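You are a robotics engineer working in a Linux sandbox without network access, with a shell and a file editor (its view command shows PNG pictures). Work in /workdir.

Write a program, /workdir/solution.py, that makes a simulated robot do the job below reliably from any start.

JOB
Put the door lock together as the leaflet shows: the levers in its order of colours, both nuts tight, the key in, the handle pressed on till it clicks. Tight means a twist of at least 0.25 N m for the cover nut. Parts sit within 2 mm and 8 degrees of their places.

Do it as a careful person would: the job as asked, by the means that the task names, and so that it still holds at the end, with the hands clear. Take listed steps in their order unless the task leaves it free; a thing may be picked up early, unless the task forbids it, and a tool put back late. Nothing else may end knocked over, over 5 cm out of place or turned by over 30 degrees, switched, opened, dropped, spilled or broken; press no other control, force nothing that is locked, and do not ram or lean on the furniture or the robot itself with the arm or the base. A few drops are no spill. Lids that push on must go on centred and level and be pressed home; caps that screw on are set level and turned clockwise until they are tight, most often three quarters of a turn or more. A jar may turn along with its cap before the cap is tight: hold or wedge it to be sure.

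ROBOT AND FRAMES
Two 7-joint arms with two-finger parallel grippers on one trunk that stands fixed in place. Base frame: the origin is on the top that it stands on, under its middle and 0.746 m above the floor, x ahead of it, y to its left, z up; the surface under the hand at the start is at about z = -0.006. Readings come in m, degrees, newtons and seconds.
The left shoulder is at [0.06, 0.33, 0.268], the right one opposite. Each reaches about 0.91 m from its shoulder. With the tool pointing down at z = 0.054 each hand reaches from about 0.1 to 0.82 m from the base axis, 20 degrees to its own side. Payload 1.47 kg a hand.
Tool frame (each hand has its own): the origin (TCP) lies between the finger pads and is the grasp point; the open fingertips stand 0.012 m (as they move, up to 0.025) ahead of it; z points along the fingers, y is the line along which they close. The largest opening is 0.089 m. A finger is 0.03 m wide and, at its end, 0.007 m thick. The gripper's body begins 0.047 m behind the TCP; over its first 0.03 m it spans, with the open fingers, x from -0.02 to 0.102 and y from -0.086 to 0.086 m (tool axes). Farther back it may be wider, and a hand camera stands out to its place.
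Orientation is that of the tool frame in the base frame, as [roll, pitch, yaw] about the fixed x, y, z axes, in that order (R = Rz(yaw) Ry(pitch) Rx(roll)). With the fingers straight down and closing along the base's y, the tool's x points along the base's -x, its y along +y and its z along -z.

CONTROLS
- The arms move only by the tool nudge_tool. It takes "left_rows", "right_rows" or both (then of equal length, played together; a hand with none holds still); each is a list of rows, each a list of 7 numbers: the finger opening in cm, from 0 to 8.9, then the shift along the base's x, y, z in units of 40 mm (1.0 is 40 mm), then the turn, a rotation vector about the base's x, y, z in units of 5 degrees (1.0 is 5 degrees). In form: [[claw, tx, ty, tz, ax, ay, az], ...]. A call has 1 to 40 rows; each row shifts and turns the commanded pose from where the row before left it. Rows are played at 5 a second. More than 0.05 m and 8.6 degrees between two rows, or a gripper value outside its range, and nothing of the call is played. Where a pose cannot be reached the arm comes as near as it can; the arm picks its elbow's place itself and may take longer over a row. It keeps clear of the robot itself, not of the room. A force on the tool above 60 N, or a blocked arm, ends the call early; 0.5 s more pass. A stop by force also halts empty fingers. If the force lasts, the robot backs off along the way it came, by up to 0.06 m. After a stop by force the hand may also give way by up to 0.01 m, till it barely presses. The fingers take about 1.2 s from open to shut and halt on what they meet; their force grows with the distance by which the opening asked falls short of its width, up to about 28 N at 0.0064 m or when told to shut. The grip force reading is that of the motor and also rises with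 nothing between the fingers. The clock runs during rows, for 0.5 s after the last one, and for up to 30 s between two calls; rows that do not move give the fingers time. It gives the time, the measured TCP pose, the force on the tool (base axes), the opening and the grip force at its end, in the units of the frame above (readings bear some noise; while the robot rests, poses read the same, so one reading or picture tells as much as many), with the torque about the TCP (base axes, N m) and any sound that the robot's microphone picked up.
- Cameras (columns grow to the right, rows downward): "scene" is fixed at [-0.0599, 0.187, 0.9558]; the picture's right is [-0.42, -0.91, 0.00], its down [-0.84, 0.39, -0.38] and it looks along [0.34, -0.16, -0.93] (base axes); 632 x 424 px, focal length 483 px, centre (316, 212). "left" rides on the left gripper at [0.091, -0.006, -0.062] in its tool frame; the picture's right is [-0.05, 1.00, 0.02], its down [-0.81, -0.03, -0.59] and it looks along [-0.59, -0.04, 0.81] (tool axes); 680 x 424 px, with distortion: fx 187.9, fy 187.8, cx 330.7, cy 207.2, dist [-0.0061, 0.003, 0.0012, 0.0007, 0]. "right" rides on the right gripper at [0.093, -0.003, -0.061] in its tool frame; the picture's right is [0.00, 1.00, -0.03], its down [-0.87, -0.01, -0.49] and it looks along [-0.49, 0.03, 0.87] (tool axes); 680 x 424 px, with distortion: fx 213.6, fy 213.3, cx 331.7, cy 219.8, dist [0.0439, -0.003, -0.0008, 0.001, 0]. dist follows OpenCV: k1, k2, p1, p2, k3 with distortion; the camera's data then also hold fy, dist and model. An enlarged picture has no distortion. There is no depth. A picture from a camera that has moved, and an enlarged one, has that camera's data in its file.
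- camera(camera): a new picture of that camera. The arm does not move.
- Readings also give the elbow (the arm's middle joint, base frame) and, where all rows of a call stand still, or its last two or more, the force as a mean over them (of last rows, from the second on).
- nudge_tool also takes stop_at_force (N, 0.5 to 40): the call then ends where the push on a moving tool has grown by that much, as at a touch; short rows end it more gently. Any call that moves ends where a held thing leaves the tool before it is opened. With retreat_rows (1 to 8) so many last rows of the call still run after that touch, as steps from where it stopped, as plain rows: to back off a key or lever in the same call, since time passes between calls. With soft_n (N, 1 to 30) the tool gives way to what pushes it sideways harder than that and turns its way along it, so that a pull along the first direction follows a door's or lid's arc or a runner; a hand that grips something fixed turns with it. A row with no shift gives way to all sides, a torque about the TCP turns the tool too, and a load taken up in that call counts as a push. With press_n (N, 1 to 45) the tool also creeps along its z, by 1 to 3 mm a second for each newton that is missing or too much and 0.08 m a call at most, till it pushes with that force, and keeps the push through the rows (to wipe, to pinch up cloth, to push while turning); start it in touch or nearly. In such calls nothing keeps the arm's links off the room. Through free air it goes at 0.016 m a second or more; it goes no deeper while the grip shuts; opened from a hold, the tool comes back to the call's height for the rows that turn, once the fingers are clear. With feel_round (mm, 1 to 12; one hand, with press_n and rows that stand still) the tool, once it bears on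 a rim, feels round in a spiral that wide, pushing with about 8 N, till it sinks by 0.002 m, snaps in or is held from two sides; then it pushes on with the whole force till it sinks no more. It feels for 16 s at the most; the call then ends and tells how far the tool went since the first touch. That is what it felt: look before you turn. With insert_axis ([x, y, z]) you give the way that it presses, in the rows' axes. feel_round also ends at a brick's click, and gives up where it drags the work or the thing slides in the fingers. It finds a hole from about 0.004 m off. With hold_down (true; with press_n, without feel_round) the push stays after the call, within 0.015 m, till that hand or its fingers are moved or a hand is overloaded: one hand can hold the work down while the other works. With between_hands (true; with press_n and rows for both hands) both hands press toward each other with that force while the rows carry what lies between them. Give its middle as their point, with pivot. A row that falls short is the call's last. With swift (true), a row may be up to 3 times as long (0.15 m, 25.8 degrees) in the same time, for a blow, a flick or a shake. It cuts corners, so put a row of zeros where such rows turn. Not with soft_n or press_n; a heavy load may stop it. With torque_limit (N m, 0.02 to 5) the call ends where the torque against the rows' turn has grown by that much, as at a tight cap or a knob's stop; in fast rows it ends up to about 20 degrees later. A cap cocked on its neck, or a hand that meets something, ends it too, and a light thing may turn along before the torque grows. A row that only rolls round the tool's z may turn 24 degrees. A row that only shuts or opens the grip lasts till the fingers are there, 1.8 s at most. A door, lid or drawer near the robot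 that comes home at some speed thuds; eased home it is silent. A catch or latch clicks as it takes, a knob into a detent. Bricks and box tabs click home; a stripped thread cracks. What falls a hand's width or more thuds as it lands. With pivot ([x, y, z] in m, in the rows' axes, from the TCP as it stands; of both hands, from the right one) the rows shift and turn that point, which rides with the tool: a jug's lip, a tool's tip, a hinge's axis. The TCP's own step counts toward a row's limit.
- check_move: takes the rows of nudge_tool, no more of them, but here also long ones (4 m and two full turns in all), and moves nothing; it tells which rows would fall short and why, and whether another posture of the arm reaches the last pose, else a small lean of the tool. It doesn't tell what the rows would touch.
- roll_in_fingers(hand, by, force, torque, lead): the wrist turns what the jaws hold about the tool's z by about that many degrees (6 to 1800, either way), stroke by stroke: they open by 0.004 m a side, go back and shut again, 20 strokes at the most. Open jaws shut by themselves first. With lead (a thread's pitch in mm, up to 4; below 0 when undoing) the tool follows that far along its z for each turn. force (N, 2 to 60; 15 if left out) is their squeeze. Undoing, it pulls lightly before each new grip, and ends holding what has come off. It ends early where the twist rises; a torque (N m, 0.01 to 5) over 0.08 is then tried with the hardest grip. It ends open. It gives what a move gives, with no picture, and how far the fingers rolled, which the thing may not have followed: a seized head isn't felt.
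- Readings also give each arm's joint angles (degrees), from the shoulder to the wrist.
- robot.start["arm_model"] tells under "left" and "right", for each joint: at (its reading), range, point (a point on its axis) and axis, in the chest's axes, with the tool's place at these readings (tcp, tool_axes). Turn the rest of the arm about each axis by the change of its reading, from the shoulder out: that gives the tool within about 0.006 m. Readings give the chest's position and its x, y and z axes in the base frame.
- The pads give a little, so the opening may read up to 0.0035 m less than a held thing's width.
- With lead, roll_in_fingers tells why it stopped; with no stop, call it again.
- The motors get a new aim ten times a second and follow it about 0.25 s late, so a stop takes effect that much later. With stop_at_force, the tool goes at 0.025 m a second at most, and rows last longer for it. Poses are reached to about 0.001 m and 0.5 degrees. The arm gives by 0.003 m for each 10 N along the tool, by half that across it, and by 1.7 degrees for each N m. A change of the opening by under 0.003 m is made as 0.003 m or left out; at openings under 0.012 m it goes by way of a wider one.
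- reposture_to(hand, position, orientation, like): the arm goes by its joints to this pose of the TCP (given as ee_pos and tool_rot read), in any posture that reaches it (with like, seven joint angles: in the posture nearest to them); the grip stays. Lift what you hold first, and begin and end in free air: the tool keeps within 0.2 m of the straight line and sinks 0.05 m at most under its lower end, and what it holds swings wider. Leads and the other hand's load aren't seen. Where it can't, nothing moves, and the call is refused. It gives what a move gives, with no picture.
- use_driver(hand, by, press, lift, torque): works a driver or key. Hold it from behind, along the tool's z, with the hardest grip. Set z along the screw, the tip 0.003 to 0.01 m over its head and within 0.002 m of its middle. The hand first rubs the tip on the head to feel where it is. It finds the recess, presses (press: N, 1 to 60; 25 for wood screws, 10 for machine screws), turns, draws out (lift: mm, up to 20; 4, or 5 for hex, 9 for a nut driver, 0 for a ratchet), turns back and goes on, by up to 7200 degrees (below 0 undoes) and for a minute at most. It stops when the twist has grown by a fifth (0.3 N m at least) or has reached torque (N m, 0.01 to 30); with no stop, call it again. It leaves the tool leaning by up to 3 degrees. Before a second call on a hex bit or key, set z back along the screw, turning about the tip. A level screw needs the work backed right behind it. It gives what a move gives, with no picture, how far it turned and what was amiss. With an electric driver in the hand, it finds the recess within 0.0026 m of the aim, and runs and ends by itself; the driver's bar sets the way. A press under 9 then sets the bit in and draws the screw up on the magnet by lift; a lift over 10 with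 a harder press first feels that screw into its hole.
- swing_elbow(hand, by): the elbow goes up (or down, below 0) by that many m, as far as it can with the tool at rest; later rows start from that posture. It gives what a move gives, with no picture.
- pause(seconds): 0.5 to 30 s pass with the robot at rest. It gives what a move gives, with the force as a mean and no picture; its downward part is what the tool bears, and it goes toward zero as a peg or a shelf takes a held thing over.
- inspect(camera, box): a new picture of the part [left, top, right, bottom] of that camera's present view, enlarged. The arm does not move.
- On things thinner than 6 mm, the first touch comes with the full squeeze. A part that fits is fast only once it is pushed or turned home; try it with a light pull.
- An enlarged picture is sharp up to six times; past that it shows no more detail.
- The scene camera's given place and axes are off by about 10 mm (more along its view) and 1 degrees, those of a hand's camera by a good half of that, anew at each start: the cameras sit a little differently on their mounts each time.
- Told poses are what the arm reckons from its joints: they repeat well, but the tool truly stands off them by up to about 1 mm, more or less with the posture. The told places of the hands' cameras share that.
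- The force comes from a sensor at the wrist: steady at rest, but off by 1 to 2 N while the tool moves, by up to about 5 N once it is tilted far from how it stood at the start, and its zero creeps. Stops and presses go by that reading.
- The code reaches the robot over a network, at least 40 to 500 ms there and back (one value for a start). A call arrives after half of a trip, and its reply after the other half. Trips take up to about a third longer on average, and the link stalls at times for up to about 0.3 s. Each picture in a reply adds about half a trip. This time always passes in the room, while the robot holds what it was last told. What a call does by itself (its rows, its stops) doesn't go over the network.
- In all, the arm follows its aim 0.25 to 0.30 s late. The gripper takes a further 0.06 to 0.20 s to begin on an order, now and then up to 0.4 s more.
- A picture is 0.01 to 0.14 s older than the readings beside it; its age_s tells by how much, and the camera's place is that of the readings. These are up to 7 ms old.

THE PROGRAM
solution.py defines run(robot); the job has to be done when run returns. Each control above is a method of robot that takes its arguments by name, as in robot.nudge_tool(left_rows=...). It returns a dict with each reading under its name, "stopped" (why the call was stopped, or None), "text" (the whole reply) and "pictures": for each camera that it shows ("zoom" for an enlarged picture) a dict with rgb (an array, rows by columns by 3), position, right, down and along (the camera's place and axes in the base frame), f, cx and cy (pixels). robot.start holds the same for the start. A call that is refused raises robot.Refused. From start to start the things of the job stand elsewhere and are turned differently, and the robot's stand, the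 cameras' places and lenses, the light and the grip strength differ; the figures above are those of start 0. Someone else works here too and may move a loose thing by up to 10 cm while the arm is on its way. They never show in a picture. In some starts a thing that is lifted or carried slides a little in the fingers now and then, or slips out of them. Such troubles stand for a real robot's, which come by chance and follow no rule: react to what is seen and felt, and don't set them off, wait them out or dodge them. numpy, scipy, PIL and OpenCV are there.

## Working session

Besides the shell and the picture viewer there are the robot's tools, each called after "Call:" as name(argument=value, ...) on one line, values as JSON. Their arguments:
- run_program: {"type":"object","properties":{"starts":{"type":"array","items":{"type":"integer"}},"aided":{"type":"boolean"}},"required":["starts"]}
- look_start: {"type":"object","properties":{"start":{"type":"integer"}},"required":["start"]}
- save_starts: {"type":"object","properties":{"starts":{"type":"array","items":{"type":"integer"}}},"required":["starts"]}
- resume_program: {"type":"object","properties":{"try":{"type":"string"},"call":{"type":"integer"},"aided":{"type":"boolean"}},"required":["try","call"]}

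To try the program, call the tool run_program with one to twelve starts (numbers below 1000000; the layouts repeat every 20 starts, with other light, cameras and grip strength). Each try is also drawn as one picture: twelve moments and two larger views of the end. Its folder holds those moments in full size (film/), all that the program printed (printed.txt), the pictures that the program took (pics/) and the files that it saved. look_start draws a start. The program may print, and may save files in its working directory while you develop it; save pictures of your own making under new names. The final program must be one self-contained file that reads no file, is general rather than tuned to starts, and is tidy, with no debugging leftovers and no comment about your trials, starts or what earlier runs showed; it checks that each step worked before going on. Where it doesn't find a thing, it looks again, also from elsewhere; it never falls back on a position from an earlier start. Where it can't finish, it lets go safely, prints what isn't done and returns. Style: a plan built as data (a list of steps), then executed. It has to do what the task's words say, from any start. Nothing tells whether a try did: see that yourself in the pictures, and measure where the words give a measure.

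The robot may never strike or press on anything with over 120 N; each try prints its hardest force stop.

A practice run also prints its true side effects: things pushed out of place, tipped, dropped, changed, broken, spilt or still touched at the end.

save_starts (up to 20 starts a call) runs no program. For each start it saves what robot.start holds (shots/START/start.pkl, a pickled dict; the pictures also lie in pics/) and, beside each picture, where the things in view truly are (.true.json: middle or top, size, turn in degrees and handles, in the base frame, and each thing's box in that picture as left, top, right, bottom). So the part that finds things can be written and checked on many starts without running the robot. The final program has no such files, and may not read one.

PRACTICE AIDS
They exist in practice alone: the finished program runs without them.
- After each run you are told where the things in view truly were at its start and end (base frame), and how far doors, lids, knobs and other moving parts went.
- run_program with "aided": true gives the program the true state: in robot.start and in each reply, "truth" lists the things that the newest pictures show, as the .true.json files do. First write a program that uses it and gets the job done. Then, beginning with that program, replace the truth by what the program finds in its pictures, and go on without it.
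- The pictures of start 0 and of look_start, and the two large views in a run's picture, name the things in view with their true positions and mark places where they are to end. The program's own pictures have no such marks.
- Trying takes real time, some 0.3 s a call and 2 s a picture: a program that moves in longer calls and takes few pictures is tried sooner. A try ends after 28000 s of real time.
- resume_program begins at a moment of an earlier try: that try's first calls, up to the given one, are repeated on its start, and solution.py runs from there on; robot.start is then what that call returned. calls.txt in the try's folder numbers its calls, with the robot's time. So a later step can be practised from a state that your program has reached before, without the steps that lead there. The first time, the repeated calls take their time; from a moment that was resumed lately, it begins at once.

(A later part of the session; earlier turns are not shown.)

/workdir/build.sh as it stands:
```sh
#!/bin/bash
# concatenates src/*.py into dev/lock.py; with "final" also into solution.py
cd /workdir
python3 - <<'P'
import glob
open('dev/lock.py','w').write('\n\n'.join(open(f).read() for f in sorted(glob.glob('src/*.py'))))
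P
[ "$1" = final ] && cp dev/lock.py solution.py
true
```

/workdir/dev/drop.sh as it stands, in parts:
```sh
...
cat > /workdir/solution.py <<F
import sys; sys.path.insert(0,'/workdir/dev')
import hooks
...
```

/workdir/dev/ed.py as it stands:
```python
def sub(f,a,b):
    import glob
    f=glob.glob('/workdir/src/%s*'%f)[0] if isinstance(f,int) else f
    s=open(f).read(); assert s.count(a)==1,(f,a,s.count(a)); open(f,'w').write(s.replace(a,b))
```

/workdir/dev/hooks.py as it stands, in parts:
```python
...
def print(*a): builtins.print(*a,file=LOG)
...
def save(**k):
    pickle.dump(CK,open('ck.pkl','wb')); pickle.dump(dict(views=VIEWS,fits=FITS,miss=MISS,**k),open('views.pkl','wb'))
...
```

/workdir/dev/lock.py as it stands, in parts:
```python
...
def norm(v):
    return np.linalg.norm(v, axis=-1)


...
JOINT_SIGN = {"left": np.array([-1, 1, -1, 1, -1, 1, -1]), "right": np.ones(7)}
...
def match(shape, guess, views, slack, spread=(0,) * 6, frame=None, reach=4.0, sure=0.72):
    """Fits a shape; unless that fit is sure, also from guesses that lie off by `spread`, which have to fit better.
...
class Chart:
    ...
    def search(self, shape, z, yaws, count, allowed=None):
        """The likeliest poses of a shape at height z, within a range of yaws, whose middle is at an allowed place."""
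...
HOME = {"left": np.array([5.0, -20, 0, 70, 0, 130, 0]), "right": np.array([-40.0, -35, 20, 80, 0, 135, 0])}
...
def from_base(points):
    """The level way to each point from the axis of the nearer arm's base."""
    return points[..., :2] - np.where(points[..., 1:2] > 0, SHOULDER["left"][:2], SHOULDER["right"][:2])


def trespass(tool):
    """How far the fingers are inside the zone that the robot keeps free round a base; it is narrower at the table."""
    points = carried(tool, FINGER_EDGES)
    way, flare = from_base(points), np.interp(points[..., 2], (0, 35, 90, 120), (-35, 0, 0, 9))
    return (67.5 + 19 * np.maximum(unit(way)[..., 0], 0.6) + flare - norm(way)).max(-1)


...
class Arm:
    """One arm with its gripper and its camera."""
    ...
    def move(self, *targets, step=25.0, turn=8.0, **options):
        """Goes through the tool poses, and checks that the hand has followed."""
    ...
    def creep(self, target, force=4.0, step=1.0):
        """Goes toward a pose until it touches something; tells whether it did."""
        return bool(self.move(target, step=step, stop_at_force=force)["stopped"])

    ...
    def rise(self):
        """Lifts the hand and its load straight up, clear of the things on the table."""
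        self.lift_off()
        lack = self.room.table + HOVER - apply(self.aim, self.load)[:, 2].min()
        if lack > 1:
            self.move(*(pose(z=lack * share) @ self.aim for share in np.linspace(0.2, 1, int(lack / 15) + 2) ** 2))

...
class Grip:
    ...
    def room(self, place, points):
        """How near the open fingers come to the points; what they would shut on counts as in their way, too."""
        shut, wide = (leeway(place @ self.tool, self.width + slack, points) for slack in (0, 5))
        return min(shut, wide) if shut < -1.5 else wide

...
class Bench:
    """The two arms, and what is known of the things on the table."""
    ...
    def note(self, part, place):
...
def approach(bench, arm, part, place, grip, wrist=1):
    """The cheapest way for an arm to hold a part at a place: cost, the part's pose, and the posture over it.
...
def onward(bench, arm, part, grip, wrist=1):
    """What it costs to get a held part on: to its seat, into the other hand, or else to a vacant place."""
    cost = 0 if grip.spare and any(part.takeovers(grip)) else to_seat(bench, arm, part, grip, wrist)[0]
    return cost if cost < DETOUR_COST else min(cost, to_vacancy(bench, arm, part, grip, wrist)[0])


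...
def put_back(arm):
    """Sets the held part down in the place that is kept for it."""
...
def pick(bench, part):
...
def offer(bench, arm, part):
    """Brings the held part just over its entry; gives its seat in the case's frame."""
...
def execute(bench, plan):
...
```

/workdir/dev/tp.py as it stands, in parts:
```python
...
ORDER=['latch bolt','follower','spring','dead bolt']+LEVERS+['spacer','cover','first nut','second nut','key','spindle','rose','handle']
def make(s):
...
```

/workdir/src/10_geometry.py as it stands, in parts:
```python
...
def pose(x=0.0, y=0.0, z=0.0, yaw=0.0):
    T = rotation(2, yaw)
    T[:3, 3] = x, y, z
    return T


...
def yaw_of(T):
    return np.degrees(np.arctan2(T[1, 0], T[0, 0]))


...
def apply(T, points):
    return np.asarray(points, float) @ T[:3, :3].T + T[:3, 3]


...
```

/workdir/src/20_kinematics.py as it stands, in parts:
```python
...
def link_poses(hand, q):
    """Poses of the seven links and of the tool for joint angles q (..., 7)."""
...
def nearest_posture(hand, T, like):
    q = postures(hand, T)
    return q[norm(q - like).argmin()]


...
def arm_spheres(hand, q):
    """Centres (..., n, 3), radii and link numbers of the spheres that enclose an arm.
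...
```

```bash
cd /workdir && python - <<'E'
import glob,re,collections
import numpy as np
W=collections.defaultdict(list)
for f in sorted(glob.glob('runs/0[3-6]*/log.txt')):
    tag=None;P=[]
    for l in open(f):
        m=re.match(r'== (\w+) (.*) call',l)
        if m: tag=m[2] if m[1]=='set_in' else None;P=[]
        m=re.search(r'pause .* F \[([^\]]*)\]',l)
        if m and tag:
            P.append(float(m[1].split()[2]))
            if len(P)==2: W[tag.split()[-1] if 'bolt' not in tag else tag].append((round(P[0]-P[1],1),f.split('start')[1].split('/')[0]))
for k,v in W.items():
    v=sorted(set(v));a=np.array([x for x,_ in v]);print(k,len(v),'med',np.median(a),'low',v[:3],'high',v[-7:])
E
awk '/^== set_in handle/{p=1} p' runs/060_start155/log.txt | grep -v "CONFIRM\|cand " | cut -c1-200 | sed -n 95,150p
```

```text
latch bolt 47 med 1.5 low [(0.6, '127'), (0.8, '107'), (0.9, '109')] high [(2.0, '148'), (2.1, '101'), (2.1, '110'), (2.1, '111'), (2.2, '156'), (2.4, '114'), (2.5, '88')]
follower 50 med 0.6 low [(0.2, '105'), (0.2, '109'), (0.3, '104')] high [(0.9, '61'), (0.9, '68'), (1.0, '101'), (1.0, '108'), (1.0, '119'), (1.1, '106'), (1.3, '156')]
spring 45 med 0.2 low [(-0.4, '104'), (-0.2, '113'), (-0.2, '114')] high [(0.4, '48'), (0.4, '88'), (0.5, '95'), (0.6, '117'), (0.7, '109'), (0.7, '156'), (16.7, '61')]
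dead bolt 39 med 2.0 low [(0.0, '109'), (0.0, '110'), (1.4, '106')] high [(2.5, '88'), (2.6, '111'), (2.6, '156'), (2.7, '101'), (2.8, '148'), (3.3, '114'), (3.4, '115')]
lever 111 med 0.4 low [(-0.2, '115'), (-0.2, '140'), (-0.1, '109')] high [(0.7, '80'), (0.8, '104'), (0.8, '106'), (0.8, '117'), (1.0, '128'), (1.1, '103'), (1.1, '148')]
spacer 31 med 0.2 low [(-0.3, '113'), (-0.2, '103'), (-0.2, '115')] high [(0.3, '117'), (0.3, '148'), (0.3, '156'), (0.3, '48'), (0.4, '147'), (0.4, '62'), (0.6, '116')]
cover 40 med 2.55 low [(0.4, '104'), (1.2, '111'), (1.2, '45')] high [(4.6, '48'), (4.7, '117'), (5.5, '100'), (6.3, '101'), (6.5, '114'), (6.7, '114'), (6.7, '119')]
nut 59 med 0.6 low [(-0.1, '104'), (0.0, '101'), (0.1, '104')] high [(0.8, '37'), (0.9, '103'), (0.9, '113'), (0.9, '62'), (1.1, '108'), (1.1, '116'), (1.1, '148')]
key 32 med 0.4 low [(0.0, '45'), (0.1, '111'), (0.1, '155')] high [(0.6, '116'), (0.6, '148'), (0.6, '37'), (0.7, '112'), (0.8, '115'), (0.8, '37'), (1.0, '127')]
spindle 29 med 0.4 low [(-0.1, '104'), (-0.1, '148'), (0.0, '114')] high [(0.5, '112'), (0.5, '117'), (0.5, '127'), (0.5, '128'), (0.6, '115'), (0.7, '37'), (0.8, '156')]
rose 30 med 0.3 low [(0.1, '101'), (0.1, '103'), (0.1, '111')] high [(0.5, '104'), (0.5, '110'), (0.5, '37'), (0.6, '45'), (0.7, '112'), (0.7, '117'), (0.7, '155')]
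handle 30 med 1.05 low [(0.4, '101'), (0.5, '115'), (0.6, '111')] high [(1.3, '156'), (1.4, '119'), (1.4, '142'), (1.5, '116'), (1.7, '113'), (1.9, '110'), (2.3, '155')]
   #1113 t2280 r nudge [ 447.4 -261.5  119.1] g16.9 F [-0.2  0.1  2. ]  
PRINT Setback: the fingers missed the handle.
   SEEK handle 303
   #1114 t2283 r repos [ 219.7 -331.8  578.3] g16.9 F [-0.3  0.4  2.3] [-38. -34.  20.  80.  -0. 135.   1.] cl76  
   #1115 t2285 l repos [401.9 266.7 552. ] g88.9 F [0.8 0.7 0.2] [-10. -16.  -1.  80.   0. 109.   2.] cl131  
   #1116 t2288 l repos [ 431.4 -209.7  201.1] g88.9 F [0.8 0.7 0.1] [-52.  20.  -4. 108.   0.  23.   7.] cl131  
   #1121 t2315 l repos [ 495.6 -209.3  136.4] g88.9 F [1.1 1.3 0. ] [-47.  32.  -4. 100.  -5.  18.  16.] cl86  
   #1123 t2318 l repos [ 397.2 -153.3  137. ] g88.9 F [0.9 0.9 0.4] [-52.  16.  -3. 126.  -3.   8.  11.] cl131  
   #1125 t2320 l repos [ 397.9 -266.8  136.3] g88.9 F [0.5 0.6 0.4] [-62.  31.   2. 102.   2.  18.  -0.] cl123  
   EXAMINED handle at [ 448. -253.   41.] -> 0.58 [ 448.2 -252.8   41.6] up [0. 0. 1.] low 21.7 v309 13s
   LOOSE handle [288.58 191.52 -13.39   0.17  -0.11  -0.78]
   CHOOSE left [-61.  -0.  25.  -0.   0.  -0.] lean 0.0 w 17.5 cost 30 SPARE room 13.0 at [ 441. -301.   15.    0.   -0.  -98.] v310 3s
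   #1127 t2338 l repos [ 449.2 -240.1  148.1] g88.9 F [0.5 1.2 0.2] [-58.  52.   5.  53.  -4.  75.  44.] cl103  
      fit354 v310 handle: 0.79 seen 281 [ 0.08 -0.03 -1.36 -0.13  0.56  0.18] 0.1s 
   #1129 t2341 l nudge [ 449.5 -240.1  148.2] g28.8 F [0.9 0.8 0.2]  
   #1130 t2343 l nudge [ 449.9 -240.9  106.5] g28.8 F [0.8 0.6 0.4] {'stop_at_force': 6} 
      fit355 v311 handle: 0.77 seen 276 [-0.22  0.1  -0.51 -0.   -0.04  0.01] 0.1s 
   #1132 t2345 l pause [ 449.9 -241.   106.6] g28.8 F [0.9 0.8 0.5] {'seconds': 0.6} 
   #1133 t2347 l nudge [ 450.1 -241.3   95.1] g28.8 F [1.  0.9 0.4] {'stop_at_force': 5} 
   #1134 t2350 l nudge [ 449.7 -241.2   63.8] g28.8 F [1.  0.9 0.4] {'stop_at_force': 5} 
   #1135 t2352 l nudge [ 449.7 -241.1   63.8] g17.3 F [1.1 0.5 0.5]  
   #1136 t2354 l nudge [ 449.3 -240.3  108.4] g17.3 F [ 0.7  0.7 -1.8]  
   #1137 t2355 l pause [ 449.4 -240.4  108.2] g17.3 F [ 0.9  0.8 -1.7] {'seconds': 0.6} 
   #1138 t2357 l nudge [ 449.6 -240.6  144.6] g17.3 F [ 0.9  0.7 -2.2]  
      fit356 v? handle: 0.63 seen 258 [-1.49  0.15  0.49 -0.04 -0.65  0.25] 1.6s 
   #1140 t2361 l nudge [ 449.6 -240.6  159.4] g17.3 F [ 0.9  0.7 -1.8]  
   #1142 t2366 l nudge [ 449.5 -240.3  144.9] g17.3 F [ 0.9  1.1 -2.1]  
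      held [-1.42  0.11  0.06 -0.01 -0.78  0.21] to seat [287.01 191.45  66.76   0.06  -0.38  -0.52]
   MEETING inf 6s
   #1143 t2374 l repos [363.1 -53.4 148.4] g17.3 F [ 1.1  0.6 -1.5] [-57.   9.   6. 120.  -1.  51.  36.] cl131  
   #1144 t2379 l nudge [363.4 -55.   55.3] g17.3 F [ 0.6  1.  -1.6] {'stop_at_force': 5} 
   #1145 t2383 l nudge [363.3 -55.   42.6] g17.3 F [ 1.   0.6 -1.9] {'stop_at_force': 3} 
   #1146 t2384 l nudge [363.5 -55.3  42.9] g22.3 F [1.1 0.5 0.4]  
   #1147 t2386 l nudge [362.9 -55.  119.7] g22.3 F [1.8 1.4 0.2]  
PRINT Setback: the handle has to be gripped anew.
   SEEK handle 314
   #1148 t2389 l repos [392.6 -28.8 202.1] g22.3 F [1.  0.7 0.4] [-45.   3.   9. 122. -36.  56. 108.] cl126  
   #1149 t2391 l nudge [392.6 -28.4 201.4] g88.9 F [0.9 0.8 0.3]  
   #1154 t2421 l repos [376.6 -40.8 137. ] g88.9 F [0.9 0.7 0.6] [ -68.   21.    8.  106.   23.   71. -128.] cl131  
   #1156 t2424 l repos [280.2  15.1 136.8] g88.9 F [0.7 0.9 0.4] [ -86.    5.   18.  127.   22.   69. -136.] cl93  
   #1158 t2427 l repos [ 301.5 -106.4  136.2] g88.9 F [1.1 0.9 0.5] [ -83.   36.   22.   85.   -0.   88. -148.] cl94  
   EXAMINED handle at [341.  -4.  44.] -> 0.24 [346.2 -70.3  38.5] up [-0.01  1.    0.  ] low 35.3 v320 12s
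   #1160 t2441 l repos [ 399.5 -102.3  136.3] g88.9 F [0.7 0.8 0.7] [ -71.   34.   13.   88.   18.   76. -124.] cl130  
   #1162 t2443 l repos [301.7 -45.7 136.3] g88.9 F [1.1 0.6 0.4] [ -86.   17.   19.  113.   18.   71. -133.] cl74  
   #1164 t2445 l repos [296.1 -30.7 178. ] g88.9 F [1.2 0.9 0.5] [ -86.   11.   19.  113.   18.   77. -133.] cl96  
   #1165 t2448 l repos [313.4 -77.  136.3] g88.9 F [0.5 1.  0.6] [-70.  -2.  13. 149.   6.   3.  -1.] cl131  
   EXAMINED handle at [364. -65.  36.] -> 0.29 [371.4 -58.7  18.2] up [0.   0.03 1.  ] low -2.0 v323 14s
   #1167 t2466 l repos [345.6 -79.6 136.6] g88.9 F [1.2 1.  0.7] [ -79.   25.   16.  101.   18.   73. -128.] cl98  
   #1169 t2468 l repos [270.7 -33.1 136.1] g88.9 F [1.  0.9 0.3] [ -96.   22.   34.  109.    1.   80. -149.] cl98  
   #1171 t2470 l repos [256.3 -20.9 175.1] g88.9 F [1.3 0.6 0.2] [ -97.   15.   34.  109.    1.   86. -149.] cl110  
   #1172 t2476 l repos [321.2 -81.7 136. ] g88.9 F [1.  0.8 0.8] [-31.  15. -16. 118. -30.  58. 124.] cl131  
   EXAMINED handle at [310. -43.  11.] -> 0.28 [324.6 -61.8  27.6] up [-0.    0.01  1.  ] low 7.5 v326 15s
   #1174 t2494 l repos [411.3 -22.  136.3] g88.9 F [1.  1.1 0.9] [-32.   2. -16. 143. -35.   8.  49.] cl90  
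   #1176 t2497 l repos [376.    8.8 136.3] g88.9 F [0.7 0.7 0.7] [-28.  12.  -6. 120. -29.  64. 135.] cl85  
   #1178 t2500 l repos [ 375.5 -104.8  136.1] g88.9 F [0.8 0.5 1. ] [-37.  24.  -7. 103. -29.  64. 124.] cl124  
   #1180 t2532 l repos [411.8 -18.  136.9] g88.9 F [1.  0.8 1. ] [-54.   1.   6. 143. -39.   8.  52.] cl88  
```

```bash
cd /workdir/dev && python - <<'E'
from ed import sub
sub(60,'weight: float = 1.2','weight: float = 1.8')
sub(60,'play=7, weight=1.4)','play=7, weight=3.5)')
sub(60,'play=3.5, weight=0.25)','play=3.5, weight=0.5)')
sub(60,'play=3, weight=0.25)','play=3, weight=0.5)')
sub(60,'LATCH_GRIPS, weight=4)','LATCH_GRIPS, weight=4.5)')
sub(60,'DEAD_BOLT_GRIPS, weight=5)','DEAD_BOLT_GRIPS, weight=6)')
sub(60,'rest=15.5, weight=8)','rest=15.5, weight=10)')
E
cd .. && ./build.sh && cat src/80_plan.py && cat > solution.py <<'E'
import sys; sys.path.insert(0,'/workdir/dev')
import hooks
import lock as K
from lock import *
def run(robot):
    try:
        b=K.Bench(robot)
        K.execute(b,[s for s in K.PLAN if s.part is None])
        for n,p in b.parts.items():
            if p.grips and norm(from_base(p.place[:3,3]))<125:
                try: K.put_back(K.pick(b,p))
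                except Setback as e:
                    hooks.print('SETBACK',e)
                    for a in b.arms: a.rise()
                p.lost=False
    finally: hooks.save()
E
```

```text
# ---------------------------------------------------------------- the plan

@dataclass
class Step:
    text: str
    action: callable
    part: str = None


def stand_clear(bench):
    for arm in sorted(bench.arms, key=lambda arm: -norm(arm.joints - HOME[arm.hand])):
        arm.park()


PLAN = [
    Step("find the case", find_case),
    Step("read the leaflet", read_leaflet),
    Step("find the parts", find_parts),
    Step("put the latch bolt in", set_in, "latch bolt"),
    Step("put the follower in", set_in, "follower"),
    Step("put the spring in", set_in, "spring"),
    Step("tuck the spring down", tuck_in, "spring"),
    Step("put the dead bolt in", set_in, "dead bolt"),
    *(Step(f"put the {lever} in", set_in, lever) for lever in LEVERS),
    Step("put the spacer on", set_in, "spacer"),
    Step("put the cover on", set_in, "cover"),
    Step("put the first nut on", set_in, "first nut"),
    Step("tighten the first nut", tighten, "first nut"),
    Step("put the second nut on", set_in, "second nut"),
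    Step("tighten the second nut", tighten, "second nut"),
    Step("put the key in", set_in, "key"),
    Step("stand the key upright", straighten, "key"),
    Step("put the spindle in", set_in, "spindle"),
    Step("put the rose on", set_in, "rose"),
    Step("put the handle on", set_in, "handle"),
    Step("press the handle home", press_home, "handle"),
    Step("bring the hands clear", stand_clear),
]
ATTEMPTS = 16


def back_off(bench):
    """Lifts the hands after a setback; a part that has left the fingers counts as lost below them."""
    for arm in bench.arms:
        with contextlib.suppress(Setback):
            if arm.part and not arm.holding:
                release(arm)
            arm.rise()


def persist(bench, step):
    """Does a step, trying afresh after each setback."""
    for _ in range(ATTEMPTS):
        try:
            return step.action(bench, bench.parts[step.part]) if step.part else step.action(bench)
        except Setback as setback:
            print(f"Setback: {setback}.")
            back_off(bench)
    raise Defeat(f"{ATTEMPTS} attempts to {step.text} failed")


def give_up(bench):
    for arm in bench.arms:
        with contextlib.suppress(Setback):
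            if arm.part:
                put_back(arm)
    back_off(bench)
    with contextlib.suppress(Setback):
        stand_clear(bench)


def execute(bench, plan):
    for k, step in enumerate(plan):
        try:
            persist(bench, step)
        except Defeat as defeat:
            give_up(bench)
            print(f"Stopped: {defeat}. Not done: {', '.join(step.text for step in plan[k:])}.")
            return
    print("The lock is together.")


def run(robot):
    execute(Bench(robot), PLAN)
```

Call:
run_program(starts=[140,200,155], aided=true)

```text
start 140: the program ran to its end; ended at 169 s after 83 calls; force stops 0; side effects: none; picture: runs/063_start140/film.png
truly, at the start (base frame, m): lock case middle [0.247, -0.013, 0.013], turned -49.0 degrees; red lock lever middle [0.373, 0.19, 0.01], turned -72.0 degrees; yellow lock lever middle [0.258, 0.173, 0.01], turned -81.0 degrees; green lock lever middle [0.206, 0.162, 0.01], turned 96.0 degrees; blue lock lever middle [0.318, 0.18, 0.01], turned 99.0 degrees; latch bolt middle [0.42, -0.04, 0.003], turned -91.0 degrees; dead bolt middle [0.377, 0.021, 0.003], turned -95.0 degrees; brass follower middle [0.431, 0.264, 0.006], turned -16.0 degrees; nylon spacer middle [0.154, 0.32, -0.004], turned -78.0 degrees; handle rose middle [0.31, 0.282, -0.003], turned -111.0 degrees; lock cover middle [0.171, -0.208, 0.015], turned -6.0 degrees; square spindle middle [0.399, -0.151, 0.025], turned 152.0 degrees; door key middle [0.386, -0.202, 0.033], turned -114.0 degrees; coil spring middle [0.367, -0.272, 0.02], turned 76.0 degrees; cover nut middle [0.402, 0.367, 0.003], turned 113.0 degrees; cover nut middle [0.106, 0.223, 0.003], turned 124.0 degrees
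truly, at the end (base frame, m): lock case middle [0.247, -0.013, 0.013], turned -49.0 degrees; red lock lever middle [0.373, 0.19, 0.01], turned -72.0 degrees; yellow lock lever middle [0.258, 0.173, 0.01], turned -81.0 degrees; green lock lever middle [0.206, 0.162, 0.01], turned 96.0 degrees; blue lock lever middle [0.318, 0.18, 0.01], turned 99.0 degrees; latch bolt middle [0.42, -0.04, 0.003], turned -91.0 degrees; dead bolt middle [0.377, 0.021, 0.003], turned -95.0 degrees; brass follower middle [0.431, 0.264, 0.006], turned -16.0 degrees; nylon spacer middle [0.144, 0.341, -0.004], turned -173.0 degrees; handle rose middle [0.31, 0.282, -0.003], turned -111.0 degrees; lock cover middle [0.171, -0.208, 0.015], turned -6.0 degrees; square spindle middle [0.399, -0.151, 0.025], turned 152.0 degrees; cover nut middle [0.402, 0.367, 0.003], turned 113.0 degrees; cover nut middle [0.106, 0.224, 0.003], turned 125.0 degrees; door handle middle [0.435, -0.225, 0.043], turned -102.0 degrees; pack case middle [0.2, 0.481, 0.048], turned -73.0 degrees

start 200: the program ran to its end; ended at 161 s after 71 calls; force stops 0; side effects: none; picture: runs/063_start200/film.png
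truly, at the start (base frame, m): lock case middle [0.247, -0.013, 0.013], turned -49.0 degrees; red lock lever middle [0.373, 0.19, 0.01], turned -72.0 degrees; yellow lock lever middle [0.258, 0.173, 0.01], turned -81.0 degrees; green lock lever middle [0.206, 0.162, 0.01], turned 96.0 degrees; blue lock lever middle [0.318, 0.18, 0.01], turned 99.0 degrees; latch bolt middle [0.42, -0.04, 0.003], turned -91.0 degrees; dead bolt middle [0.377, 0.021, 0.003], turned -95.0 degrees; brass follower middle [0.431, 0.264, 0.006], turned -16.0 degrees; nylon spacer middle [0.153, 0.32, -0.004], turned -78.0 degrees; handle rose middle [0.31, 0.282, -0.003], turned -111.0 degrees; lock cover middle [0.171, -0.208, 0.015], turned -6.0 degrees; square spindle middle [0.399, -0.151, 0.025], turned 152.0 degrees; door key middle [0.386, -0.202, 0.033], turned -114.0 degrees; coil spring middle [0.367, -0.272, 0.02], turned 76.0 degrees; cover nut middle [0.402, 0.367, 0.003], turned 113.0 degrees; door handle middle [0.435, -0.225, 0.043], turned -102.0 degrees
truly, at the end (base frame, m): lock case middle [0.247, -0.013, 0.013], turned -49.0 degrees; red lock lever middle [0.373, 0.19, 0.01], turned -72.0 degrees; yellow lock lever middle [0.258, 0.173, 0.01], turned -81.0 degrees; green lock lever middle [0.206, 0.162, 0.01], turned 96.0 degrees; blue lock lever middle [0.318, 0.18, 0.01], turned 99.0 degrees; latch bolt middle [0.42, -0.04, 0.003], turned -91.0 degrees; dead bolt middle [0.377, 0.021, 0.003], turned -95.0 degrees; brass follower middle [0.431, 0.264, 0.006], turned -16.0 degrees; nylon spacer middle [0.153, 0.32, -0.004], turned -78.0 degrees; handle rose middle [0.31, 0.282, -0.003], turned -111.0 degrees; lock cover middle [0.171, -0.208, 0.015], turned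 -6.0 degrees; square spindle middle [0.399, -0.151, 0.025], turned 152.0 degrees; door key middle [0.386, -0.202, 0.033], turned -114.0 degrees; coil spring middle [0.367, -0.272, 0.02], turned 76.0 degrees; cover nut middle [0.402, 0.367, 0.003], turned 113.0 degrees; cover nut middle [0.107, 0.222, 0.003], turned 124.0 degrees

start 155: the program ran to its end; ended at 152 s after 66 calls; force stops 0; side effects: none; picture: runs/063_start155/film.png
truly, at the start (base frame, m): lock case middle [0.268, -0.041, 0.012], turned -99.0 degrees; red lock lever middle [0.245, 0.143, 0.009], turned -93.0 degrees; yellow lock lever middle [0.406, 0.144, 0.009], turned -89.0 degrees; green lock lever middle [0.301, 0.143, 0.009], turned -94.0 degrees; blue lock lever middle [0.353, 0.144, 0.009], turned -93.0 degrees; latch bolt middle [0.444, -0.048, 0.002], turned 87.0 degrees; dead bolt middle [0.365, -0.066, 0.002], turned 93.0 degrees; brass follower middle [0.126, 0.266, 0.004], turned -79.0 degrees; nylon spacer middle [0.268, 0.31, -0.005], turned -117.0 degrees; handle rose middle [0.354, 0.29, -0.004], turned -34.0 degrees; lock cover middle [0.282, -0.224, 0.014], turned 71.0 degrees; square spindle middle [0.405, -0.161, 0.024], turned 160.0 degrees; door key middle [0.399, -0.213, 0.032], turned -97.0 degrees; coil spring middle [0.412, -0.277, 0.019], turned 79.0 degrees; cover nut middle [0.386, 0.372, 0.002], turned 122.0 degrees; cover nut middle [0.448, 0.292, 0.002], turned 92.0 degrees
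truly, at the end (base frame, m): lock case middle [0.268, -0.041, 0.012], turned -99.0 degrees; red lock lever middle [0.245, 0.143, 0.009], turned -93.0 degrees; yellow lock lever middle [0.406, 0.144, 0.009], turned -89.0 degrees; green lock lever middle [0.301, 0.143, 0.009], turned -94.0 degrees; blue lock lever middle [0.353, 0.144, 0.009], turned -93.0 degrees; latch bolt middle [0.444, -0.048, 0.002], turned 87.0 degrees; dead bolt middle [0.365, -0.066, 0.002], turned 93.0 degrees; brass follower middle [0.127, 0.265, 0.004], turned -73.0 degrees; nylon spacer middle [0.268, 0.31, -0.005], turned -117.0 degrees; handle rose middle [0.354, 0.29, -0.004], turned -34.0 degrees; lock cover middle [0.282, -0.224, 0.014], turned 71.0 degrees; square spindle middle [0.405, -0.161, 0.024], turned 160.0 degrees; door key middle [0.399, -0.213, 0.032], turned -97.0 degrees; coil spring middle [0.412, -0.277, 0.019], turned 79.0 degrees; cover nut middle [0.386, 0.372, 0.002], turned 122.0 degrees; cover nut middle [0.448, 0.292, 0.002], turned 92.0 degrees
```

```bash
cd /workdir && for s in 140 200 155; do echo "--- $s"; awk '/choose/{p=1} p' runs/063_start$s/log.txt | cut -c1-230; done
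```

```text
--- 140
   choose left [ 0.  0. 12.  0.  0.  0.] lean -45 w 22.6 cost 14  room 20.0 at [108. 225.  -6.   0.   0. 165.] v28 6s
   #48 t102 l repos [116.1 222.1 138.1] g88.8 F [-0.2 -0.5 -0.4] [-106.  -75.   75.  159.   28.   98.  110.] cl21  
      fit8 v28 second nut: 0.84 seen 219 [ 1.23  2.34 -0.38 -0.02  0.01  0.01] 0.0s 
   #50 t104 l nudge [116.6 222.  138.3] g33.2 F [-0.2 -0.6 -0.4]  
   #51 t108 l nudge [114.4 220.4  54.8] g33.2 F [-0.2 -0.9 -0.3] {'stop_at_force': 6} 
      fit9 v29 second nut: 0.88 seen 202 [-0.39 -0.12  0.08 -0.03 -0.04 -0.02] 0.0s 
   #53 t110 l pause [114.4 220.5  54.9] g33.2 F [-0.1 -0.8 -0.2] {'seconds': 0.6} 
   #54 t111 l nudge [114.2 220.   43. ] g33.2 F [-0.2 -0.8 -0.2] {'stop_at_force': 5} 
   #55 t112 l nudge [114.8 220.1  32.9] g33.2 F [-0.2 -1.  -0.2] {'stop_at_force': 5} 
   #56 t114 l nudge [114.6 220.1  32.9] g22.8 F [-0.4 -0.9 -0.2]  
   #57 t116 l nudge [114.2 220.3  78.4] g22.8 F [ 0.2 -0.6 -1.1]  
   #58 t117 l pause [114.1 220.3  78.3] g22.8 F [-0.2 -0.6 -0.9] {'seconds': 0.6} 
   #59 t118 l nudge [114.8 220.4 133. ] g22.8 F [ 0.1 -0.8 -0.8]  
      fit10 v? second nut: 0.86 seen 192 [-0.14  0.01 -0.1   0.04 -0.44 -0.  ] 0.0s 
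      held [-0.16  0.01 -0.07  0.04 -0.44 -0.  ] to seat [ 237.69 -237.04   66.84    0.14   -0.62    4.1 ]
   #61 t120 l repos [116.5 221.2 138.1] g22.8 F [-0.3 -0.7 -0.9] [-106.  -75.   75.  159.   28.   97.  110.] cl23  
   #62 t124 l nudge [114.5 221.7  44.8] g22.8 F [-0.1 -0.7 -0.3] {'stop_at_force': 5} 
   #63 t128 l nudge [114.  221.6  33. ] g22.8 F [-0.3 -0.8  0.2] {'stop_at_force': 3} stopped in row 14 (left hand) TOUCH
   #64 t129 l nudge [114.  221.7  33. ] g27.6 F [-0.3 -0.8 -0.2]  
   #65 t131 l nudge [113.8 221.7 123.3] g28.0 F [-0.2 -0.6 -0.7]  
   choose right [0. 0. 1. 0. 0. 0.] lean -45 w 15.3 cost 14  room 20.0 at [154. 322.  -6.   0.  -0. 150.] v31 4s
   #66 t139 l repos [297.  350.3 593.7] g27.6 F [ 0.  -0.5  0.1] [  5. -20.   0.  70.  -0. 130.  -0.] cl131  
   #67 t140 r repos [ 337.1 -243.4  536.8] g88.8 F [ 0.1 -0.2  0. ] [-15. -20.  21.  81.   7. 121. -24.] cl24  
   #68 t142 r repos [415.6 -60.1 449. ] g88.8 F [ 0.4 -0.4  0.3] [ -1.  -1.  29.  83.  16. 100. -51.] cl25  
   #69 t145 r repos [188.7 316.2 126.8] g88.8 F [ 0.  -0.5  0.1] [  46.   44.   28.   86.   32.   53. -104.] cl24  
      fit11 v33 spacer: 0.73 seen 181 [ 0.05  1.64  0.03  0.04 -0.05  0.  ] 0.0s 
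   #73 t149 r nudge [188.7 316.3 126.8] g26.0 F [ 0.  -0.4  0. ]  
   #74 t153 r nudge [180.2 314.5  42.1] g26.0 F [-0.2 -0.4  0. ] {'stop_at_force': 6} 
      fit12 v34 spacer: 0.83 seen 184 [-0.29  0.24  0.08  0.03 -0.03  0.  ] 0.0s 
   #76 t155 r pause [180.3 314.5  42.4] g26.0 F [-0.1 -0.3  0. ] {'seconds': 0.6} 
   #77 t156 r nudge [168.2 315.3  29.7] g26.0 F [-0.1 -0.3  0. ] {'stop_at_force': 5} 
   #78 t161 r nudge [163.5 315.5  22. ] g26.0 F [ 0.1 -0.2  0.7] {'stop_at_force': 3} stopped in row 19 (right hand) TOUCH
   #79 t163 r nudge [162.7 315.1  22.1] g14.4 F [-0.2 -0.2  0.5]  
   #80 t165 r nudge [177.8 313.8  66. ] g14.4 F [ 0.1 -0.1 -0.2]  
   #81 t166 r pause [177.8 313.9  66.4] g14.4 F [ 0.   0.  -0.2] {'seconds': 0.6} 
   #82 t168 r nudge [185.8 313.4 122.1] g0.0 F [-0.2 -0.1 -0.3]  heard: thud stopped in row 5 (right hand): the held thing left the tool; the commanded pose is now the measured one
SETBACK the right hand did not get there: stopped in row 5 (right hand): the held thing left the tool; the commanded pose is now the measured one
   #83 t169 r nudge [187.4 313.3 123. ] g0.0 F [-0.1 -0.5 -0.1]  
--- 200
   choose left [ 0.  0. 12.  0.  0.  0.] lean -45 w 22.5 cost 14  room 20.0 at [105. 221.  -6.   0.   0. 150.] v30 6s
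   #48 t112 l repos [111.9 216.  137.9] g88.7 F [-0.5  0.9 -0.7] [-119.  -74.   76.  156.   30.  100.  114.] cl22  
      fit8 v30 first nut: 0.85 seen 206 [ 0.3  -2.94 -0.19 -0.02 -0.    0.  ] 0.0s 
   #50 t114 l nudge [111.9 216.1 138.2] g34.0 F [-0.7  0.9 -0.5]  
   #51 t119 l nudge [114.2 219.7  54.9] g33.7 F [-0.8  0.9 -0.6] {'stop_at_force': 6} 
      fit9 v31 first nut: 0.93 seen 203 [-0.26  0.16  0.16  0.02  0.01 -0.  ] 0.0s 
   #53 t121 l pause [114.1 219.7  55. ] g33.7 F [-0.6  0.8 -0.6] {'seconds': 0.6} 
   #54 t122 l nudge [113.8 219.6  43. ] g33.7 F [-0.6  0.8 -0.6] {'stop_at_force': 5} 
   #55 t124 l nudge [113.7 219.3  33.5] g33.7 F [-0.6  0.9 -0.8] {'stop_at_force': 5} 
   #56 t126 l nudge [113.6 219.3  33.6] g22.8 F [-0.8  0.9 -0.5]  
   #57 t128 l nudge [113.6 219.3  78.4] g22.8 F [-0.6  0.8 -1.4]  
   #58 t129 l pause [113.7 219.5  78.1] g22.8 F [-0.6  0.8 -1.1] {'seconds': 0.6} 
   #59 t131 l nudge [113.8 219.4 134. ] g22.8 F [-0.4  0.6 -1.4]  
      fit10 v? first nut: 0.90 seen 203 [-0.61  0.1  -0.06 -0.02  0.05 -0.  ] 0.0s 
      held [-0.6   0.1  -0.31 -0.02  0.05 -0.  ] to seat [237.41 -91.27  67.03   0.07   0.02   4.15]
   #61 t132 l repos [111.7 216.6 138.2] g22.8 F [-0.7  0.8 -1.2] [-119.  -74.   75.  156.   29.  100.  114.] cl22  
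   #62 t137 l nudge [114.8 218.2  44.6] g22.8 F [-0.7  0.8 -1. ] {'stop_at_force': 5} 
   #63 t141 l nudge [114.  218.2  33.7] g22.8 F [-0.6  1.  -0.3] {'stop_at_force': 3} stopped in row 14 (left hand) TOUCH
   #64 t143 l nudge [114.  218.2  33.6] g27.5 F [-0.7  0.9 -0.4]  
   #65 t145 l nudge [113.7 218.4 123.5] g27.5 F [-0.7  0.8 -0.6]  
   choose left [0. 0. 1. 0. 0. 0.] lean -45 w 15.3 cost 14  room 20.0 at [ 152.  318.   -6.   -0.    0. -165.] v33 5s
   #66 t151 l repos [167.4 241.6 148.2] g27.5 F [-0.6  0.8 -0.8] [-118.  -74.   78.  147.   31.  110.  117.] cl39  
   #67 t153 l repos [187.9 315.4 126.7] g27.5 F [ 0.7  0.5 -0.6] [-72. -75.  79. 153.  34. 104. 118.] cl23  
      fit11 v33 spacer: 0.82 seen 182 [-1.7  -2.38  0.07 -0.02 -0.02 -0.01] 0.0s 
   #69 t155 l nudge [188.  315.2 126.8] g27.5 F [ 0.6  0.2 -0.6]  
   #70 t159 l nudge [180.7 318.5  61.4] g27.5 F [0.7 0.2 0. ] {'stop_at_force': 6} stopped in row 16 (left hand) TOUCH
SETBACK the hand met something over the spacer
   #71 t161 l nudge [187.2 318.1 124.2] g27.5 F [ 0.6  0.4 -0.6]  
--- 155
   choose left [ 0.  0. 16.  0.  0.  0.] lean 30 w 18.0 cost 26  room 20.0 at [121. 264.  -6.   0.   0. -79.] v30 5s
   #49 t118 l repos [132.4 235.2 136.7] g88.9 F [ 0.7 -0.2 -0.1] [-136.  -86.   63.  160.   42.  118.  -46.] cl29  
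      fit8 v30 follower: 0.89 seen 234 [ 1.73 -1.04 -0.42 -0.01 -0.17  0.13] 0.0s 
   #51 t120 l nudge [132.8 235.2 136.8] g28.4 F [ 0.7 -0.1  0. ]  
   #52 t125 l nudge [125.6 242.4  55.4] g28.4 F [ 0.4 -0.3  0. ] {'stop_at_force': 6} 
      fit9 v31 follower: 0.78 seen 220 [-0.76 -0.34 -0.72 -0.   -0.14 -0.42] 0.0s 
   #54 t127 l pause [125.5 242.2  55.6] g28.4 F [ 0.4 -0.2  0. ] {'seconds': 0.6} 
   #55 t128 l nudge [124.2 244.6  42. ] g28.4 F [ 0.7 -0.2 -0.1] {'stop_at_force': 5} 
   #56 t130 l nudge [123.2 245.5  30.6] g28.4 F [ 0.6  0.1 -0.1] {'stop_at_force': 5} 
   #57 t132 l nudge [123.2 245.6  30.6] g18.0 F [0.6 0.  0. ]  
   #58 t134 l nudge [130.7 236.6  76. ] g18.0 F [ 0.3 -0.1 -0.8]  
   #59 t135 l pause [130.7 236.6  75.8] g18.0 F [ 0.4 -0.1 -0.8] {'seconds': 0.6} 
   #60 t137 l nudge [131.3 235.7 132. ] g18.0 F [ 0.7 -0.2 -0.9]  
      fit10 v? follower: 0.74 seen 170 [ 0.5   0.22 -0.24  0.24 -0.03  0.21] 0.0s 
      held [ 0.53  0.2  -0.03  0.24 -0.03  0.21] to seat [-221.11 -190.72   97.09    0.25   -0.35   19.62]
   #62 t139 l repos [133.3 234.9 136.9] g18.0 F [ 0.5  0.  -0.9] [-136.  -86.   63.  160.   42.  118.  -46.] cl33  
   #63 t144 l nudge [123.  243.3  43.3] g18.0 F [ 0.4 -0.4 -0.9] {'stop_at_force': 5} 
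   #64 t147 l nudge [123.5 243.2  31.9] g18.0 F [ 0.7 -0.1  0.3] {'stop_at_force': 3} stopped in row 14 (left hand) TOUCH
   #65 t149 l nudge [123.5 243.2  31.8] g22.7 F [ 0.7 -0.3  0.1]  
   #66 t152 l nudge [128.7 236.5 124.3] g22.7 F [ 0.5 -0.6 -0.3]  
```

```bash
cd /workdir/dev && export OMP_NUM_THREADS=1; grep -A3 "^def draw_spacer" ../src/35_drawings.py; awk '/^== set_in spacer/{p=1} /^== set_in cover/{p=0} p' ../runs/045_start100/log.txt | cut -c1-200 | head -24; cat > t63.py <<'E'
from ld import *
def rep(hand,q,tcp):
    q=np.array(q)*JOINT_SIGN[hand];T=link_poses(hand,q)[-1];T[:3,3]=tcp;q=nearest_posture(hand,T,q)
    c,r,l=arm_spheres(hand,q);print(q.round(),'cam',apply(T,(93,0,-68)).round(),norm(from_base(apply(T,(93,0,-68)))).round())
    oc,orr,ol=arm_spheres('left',q if hand=='left' else HOME['left'])
    G=norm(c[:,None]-oc)-r[:,None]-orr;G[l<5]=999;G[:,ol>1]=999
    for k in np.argsort(G.ravel())[:3]:
        i,j=np.unravel_index(k,G.shape);print('  gap',G[i,j].round(),l[i],c[i].round(),ol[j],oc[j].round())
    print('  low',[(int(a),b.round().tolist()) for a,b,rr in zip(l,c,r) if b[2]-rr<130 and 0<a<7])
rep('left',[-72,-75,79,153,34,104,118],(180.7,318.5,61.4))
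rep('right',[46,44,28,86,32,53,-104],(163.5,315.5,22))
rep('left',[-128,-58,97,160,48,87,135],pose(60,330,0,-48)[:3]@np.array([79+17.5,0,12+17.5,1]))
rep('left',[-106,-75,75,159,28,98,110],(114.8,220.1,32.9))
E
python t63.py; ls ../runs/063_start200/film
```

```text
def draw_spacer():
    return turned([(7.78, 0.37), (7.78, 5.23), (7.41, 5.6), (3.83, 5.6), (3.24, 5.0), (3.24, 0.59)])


== set_in spacer call 281 cpu 68
   choose right [0. 0. 1. 0. 0. 0.] lean 15 at [164. 279.  -6.  -0.   0. -30.]
   #282 t426 r repos [162.5 280.7 127.1] g30.4 F [-0.6  0.2  0.3] [ 68.  32.  11.  93.  11.  52. 100.] cl11  
      fit85 v107 spacer: 0.80 seen 164 [ 1.78 -0.51 -0.16  0.01 -0.06  0.03] 0.0s 
   #284 t427 r nudge [162.6 280.6 127.1] g26.5 F [-0.6  0.1  0.3]  
   #285 t431 r nudge [160.5 280.   42.7] g26.5 F [-0.7 -0.2  0.5] {'stop_at_force': 6} 
      fit86 v108 spacer: 0.82 seen 129 [-0.08 -0.34 -0.19  0.   -0.06 -0.01] 0.0s 
   #287 t433 r pause [160.6 280.   42.6] g26.5 F [-0.8  0.   0.5] {'seconds': 0.6} 
   #288 t434 r nudge [160.4 279.9  30.6] g26.5 F [-0.6  0.2  0.5] {'stop_at_force': 5} 
   #289 t438 r nudge [160.3 279.9  21.4] g26.5 F [-0.5 -0.1  0.8] {'stop_at_force': 3} stopped in row 18 (right hand) TOUCH
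   #290 t440 r nudge [160.3 279.9  21.6] g15.6 F [0.  0.1 1. ]  
   #291 t442 r nudge [160.9 279.8  66.8] g15.6 F [-0.3  0.1  0.4]  
   #292 t443 r pause [160.4 279.9  66.6] g15.6 F [-0.4 -0.1  0.4] {'seconds': 0.6} 
   #293 t444 r nudge [161.9 279.4 123.4] g15.6 F [-0.6 -0.4  0.3]  
      fit87 v109 spacer: 0.66 seen 103 [ 1.02  0.02 -0.34  0.   -0.31  0.  ] 0.7s 
      held [ 1.03  0.02  0.2   0.   -0.31  0.  ] to seat [-189.19  192.32   83.89   -0.04   -0.41    0.37]
   #295 t448 r repos [228.2  13.1 127.5] g15.6 F [-0.4  0.2  0.4] [100.   2. -40. 132.  10.  61.  24.] cl56  
      fit88 v110 spacer: 0.67 seen 103 [-0.02 -0.04 -0.04  0.   -0.14 -0.  ] 0.7s 
      held [ 1.02 -0.02  0.17  0.   -0.45  0.  ] to seat [ 0.81 -0.15 87.76  0.05 -0.43  0.25]
      fit89 v111 case: 0.59 seen 1912 [ 0.23  0.11 -0.07  0.06  0.   -0.04] 0.1s 
   #298 t451 r nudge [228.9  12.2  61.3] g15.6 F [-0.2 -0.1  0.6]  
      fit90 v112 spacer: 0.67 seen 103 [-0.02 -0.03 -0.01 -0.01 -0.02  0.  ] 0.7s 
      held [ 1.   -0.05  0.16 -0.   -0.47 -0.  ] to seat [ 0.12 -0.98 21.93 -0.16 -0.22 -0.13]
      fit91 v113 case: 0.56 seen 1724 [ 0.12 -0.21  0.21 -0.01 -0.02  0.03] 0.1s 
[  69.  -74.  -92.  155.  -47.  100. -124.] cam [164. 322. 175.] 104.0
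  gap 20.0 7 [164. 322. 175.] 1 [130. 303. 268.]
  gap 27.0 7 [181. 318. 175.] 1 [130. 303. 268.]
  gap 34.0 7 [164. 322. 175.] 0 [ 60. 330. 168.]
  low []
[  51.   53.   25.   88.   36.   44. -112.] cam [147. 324. 136.] 87.0
  gap 16.0 7 [147. 324. 136.] 0 [ 60. 330. 125.]
  gap 23.0 7 [147. 324. 136.] 0 [ 60. 330. 168.]
  gap 30.0 7 [147. 324. 136.] 0 [ 60. 330.  81.]
  low [(5, [283.0, 247.0, 163.0]), (5, [259.0, 261.0, 134.0])]
[  77.  -59.  -87.  174.  -67.  102. -160.] cam [113. 245. 143.] 100.0
  gap -11.0 8 [120. 305.  61.] 0 [ 60. 330.  38.]
  gap -11.0 8 [120. 305.  61.] 0 [ 60. 330.  81.]
  gap -7.0 8 [119. 296.  54.] 0 [ 60. 330.  38.]
  low [(5, [219.0, 361.0, 169.0]), (5, [199.0, 340.0, 141.0])]
[  57.  -64.  -91.  166.  -66.  107. -156.] cam [ 99. 217. 147.] 120.0
  gap 25.0 8 [137. 263.  64.] 0 [ 60. 330.  81.]
  gap 25.0 8 [137. 263.  64.] 0 [ 60. 330.  38.]
  gap 28.0 8 [130. 255.  56.] 0 [ 60. 330.  38.]
  low [(5, [250.0, 258.0, 170.0]), (5, [223.0, 251.0, 142.0])]
00_0s.png
01_11s.png
02_17s.png
03_28s.png
04_42s.png
05_57s.png
06_91s.png
07_112s.png
08_125s.png
09_141s.png
10_151s.png
11_161s.png
```

View /workdir/runs/063_start200/film.png

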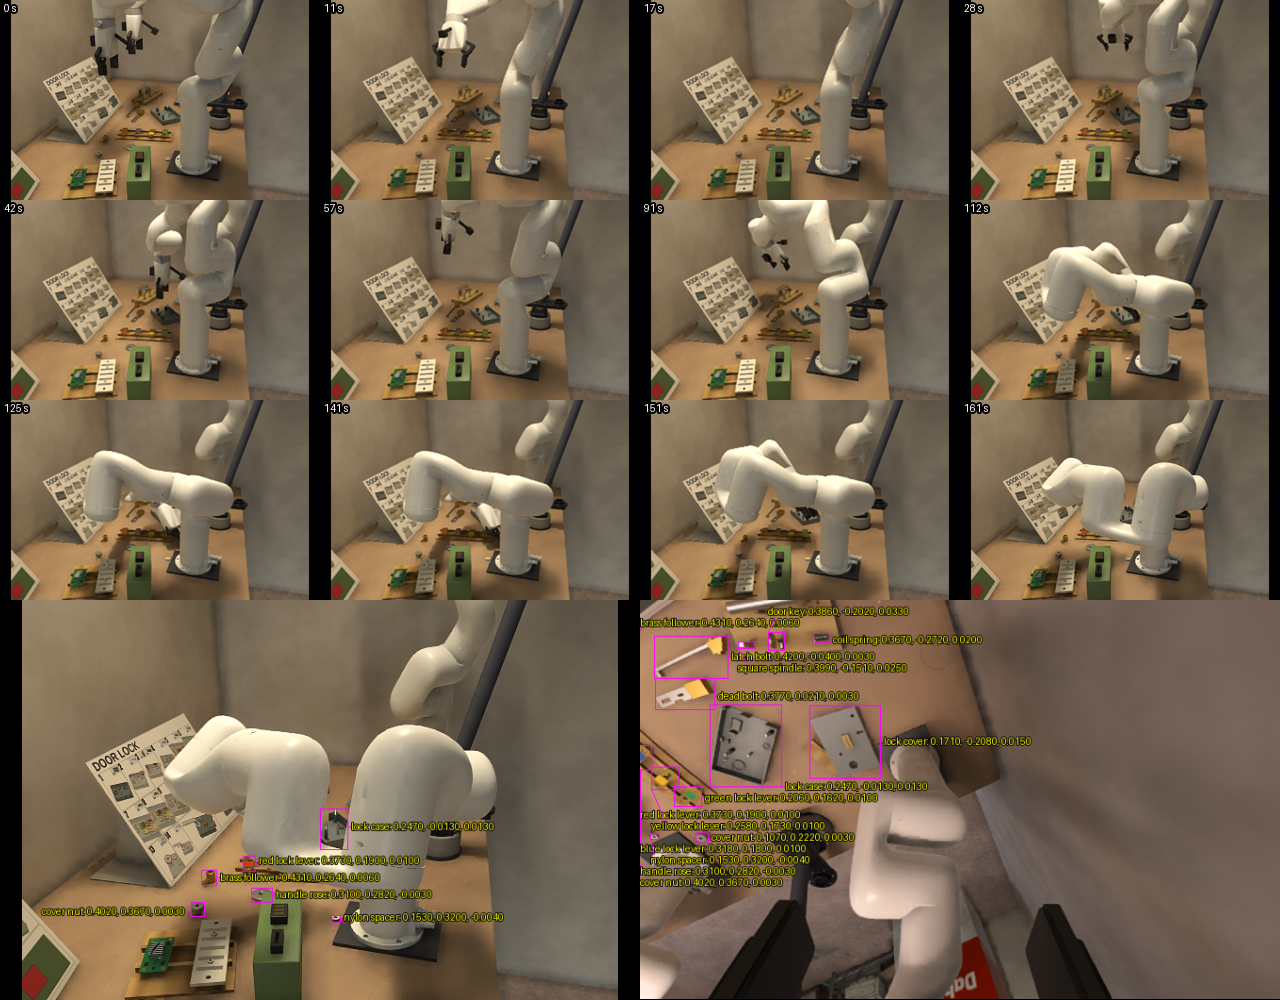

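```bash
cd /workdir/dev && export OMP_NUM_THREADS=1; python - <<'E'
from ed import sub
sub(70,'''            arm.creep(pose(z=-3) @ tool, 3, 0.6)
''','''            arm.move(tool, pose(z=-3) @ tool, step=0.6, stop_at_force=3)
''')
sub(50,'(67.5 + 19','(66.5 + 19')
sub(50,'max(trespass(tool) + 1, 0)','max(trespass(tool) + 1.5, 0)')
sub(60,'''LEAN_COSTS = {(0, 0): 0, (-20, 2): 10, (15, 2): 12, (-45, 2): 14, (28, 2): 18, (1, 2): 22, (-1, 2): 22, (30, 19): 26}
''','''LEAN_COSTS = {(0, 0): 0, (-20, 2): 10, (15, 2): 12, (-45, 2): 14, (28, 2): 18, (28, 4.5): 19, (1, 2): 22, (-1, 2): 22,
              (30, 19): 26}
''')
E
cd .. && ./build.sh && cd dev && cat > t62.py <<'E'
from tp import *
Arm.follow=follow
for xy in eval(sys.argv[1]):
    b=make(20);z=b.room.table;n='spacer'
    P=b.parts[n];b.note(P,pose(*xy,z))
    for m in ORDER[:ORDER.index(n)]: b.parts[m].fitted=b.parts[m].seat
    o=[]
    for g in P.leaning_grips:
        for arm in b.arms:
            c,place,q=approach(b,arm,P,P.place,g)
            if c<np.inf: o.append((round(g.cost+c+onward(b,arm,P,g,q[5])),arm.hand[0],g.lean,g.beside,round(yaw_of(place@g.frame)),round(float(trespass(place@g.tool)),1)))
    print(xy,sorted(o),flush=True)
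E
python t62.py "[(150.5,320),(151.5,318),(152.5,320),(153.5,320),(155,322),(156.5,320)]"
```

```text
(150.5, 320) [(30, 'r', -45, 2, 150, -1.0), (33, 'l', -45, 2, 150, -1.0)]
(151.5, 318) [(26, 'r', 28, 4.5, -15, -1.0), (29, 'r', -45, 2, 150, -2.7), (32, 'l', -45, 2, -165, -1.7), (33, 'l', 28, 4.5, -15, -1.0)]
(152.5, 320) [(26, 'r', 28, 4.5, 0, -1.2), (29, 'r', -45, 2, 150, -2.8), (31, 'l', -45, 2, 150, -2.8), (32, 'l', 28, 4.5, 0, -1.2)]
(153.5, 320) [(26, 'r', 28, 4.5, 0, -2.2), (28, 'r', -45, 2, 150, -3.8), (31, 'l', -45, 2, 150, -3.8), (32, 'l', 28, 4.5, 0, -2.2)]
(155, 322) [(25, 'r', 28, 2, 0, -1.5), (25, 'r', 28, 4.5, -15, -2.7), (27, 'r', -45, 2, 150, -4.4), (29, 'l', -45, 2, -150, -0.7), (31, 'l', 28, 2, 0, -1.5), (32, 'l', 28, 4.5, -15, -2.7)]
(156.5, 320) [(25, 'r', 28, 2, -15, -2.3), (25, 'r', 28, 4.5, -15, -4.8), (26, 'r', -45, 2, 135, -1.7), (28, 'l', -45, 2, 135, -1.7), (31, 'l', 28, 2, -15, -2.3), (31, 'l', 28, 4.5, -15, -4.8)]
```

```bash
cd /workdir; cat > solution.py <<'E'
import sys; sys.path.insert(0,'/workdir/dev')
import hooks
import lock as K
from lock import *
def run(robot):
    try:
        b=K.Bench(robot)
        K.execute(b,[s for s in K.PLAN if s.part is None])
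        p=b.parts['spacer']
        try:
            arm=K.pick(b,p);K.offer(b,arm,p);K.put_back(arm)
        except Setback as e:
            hooks.print('SETBACK',e)
            for a in b.arms: a.rise()
    finally: hooks.save()
E
```

```text
(no output)
```

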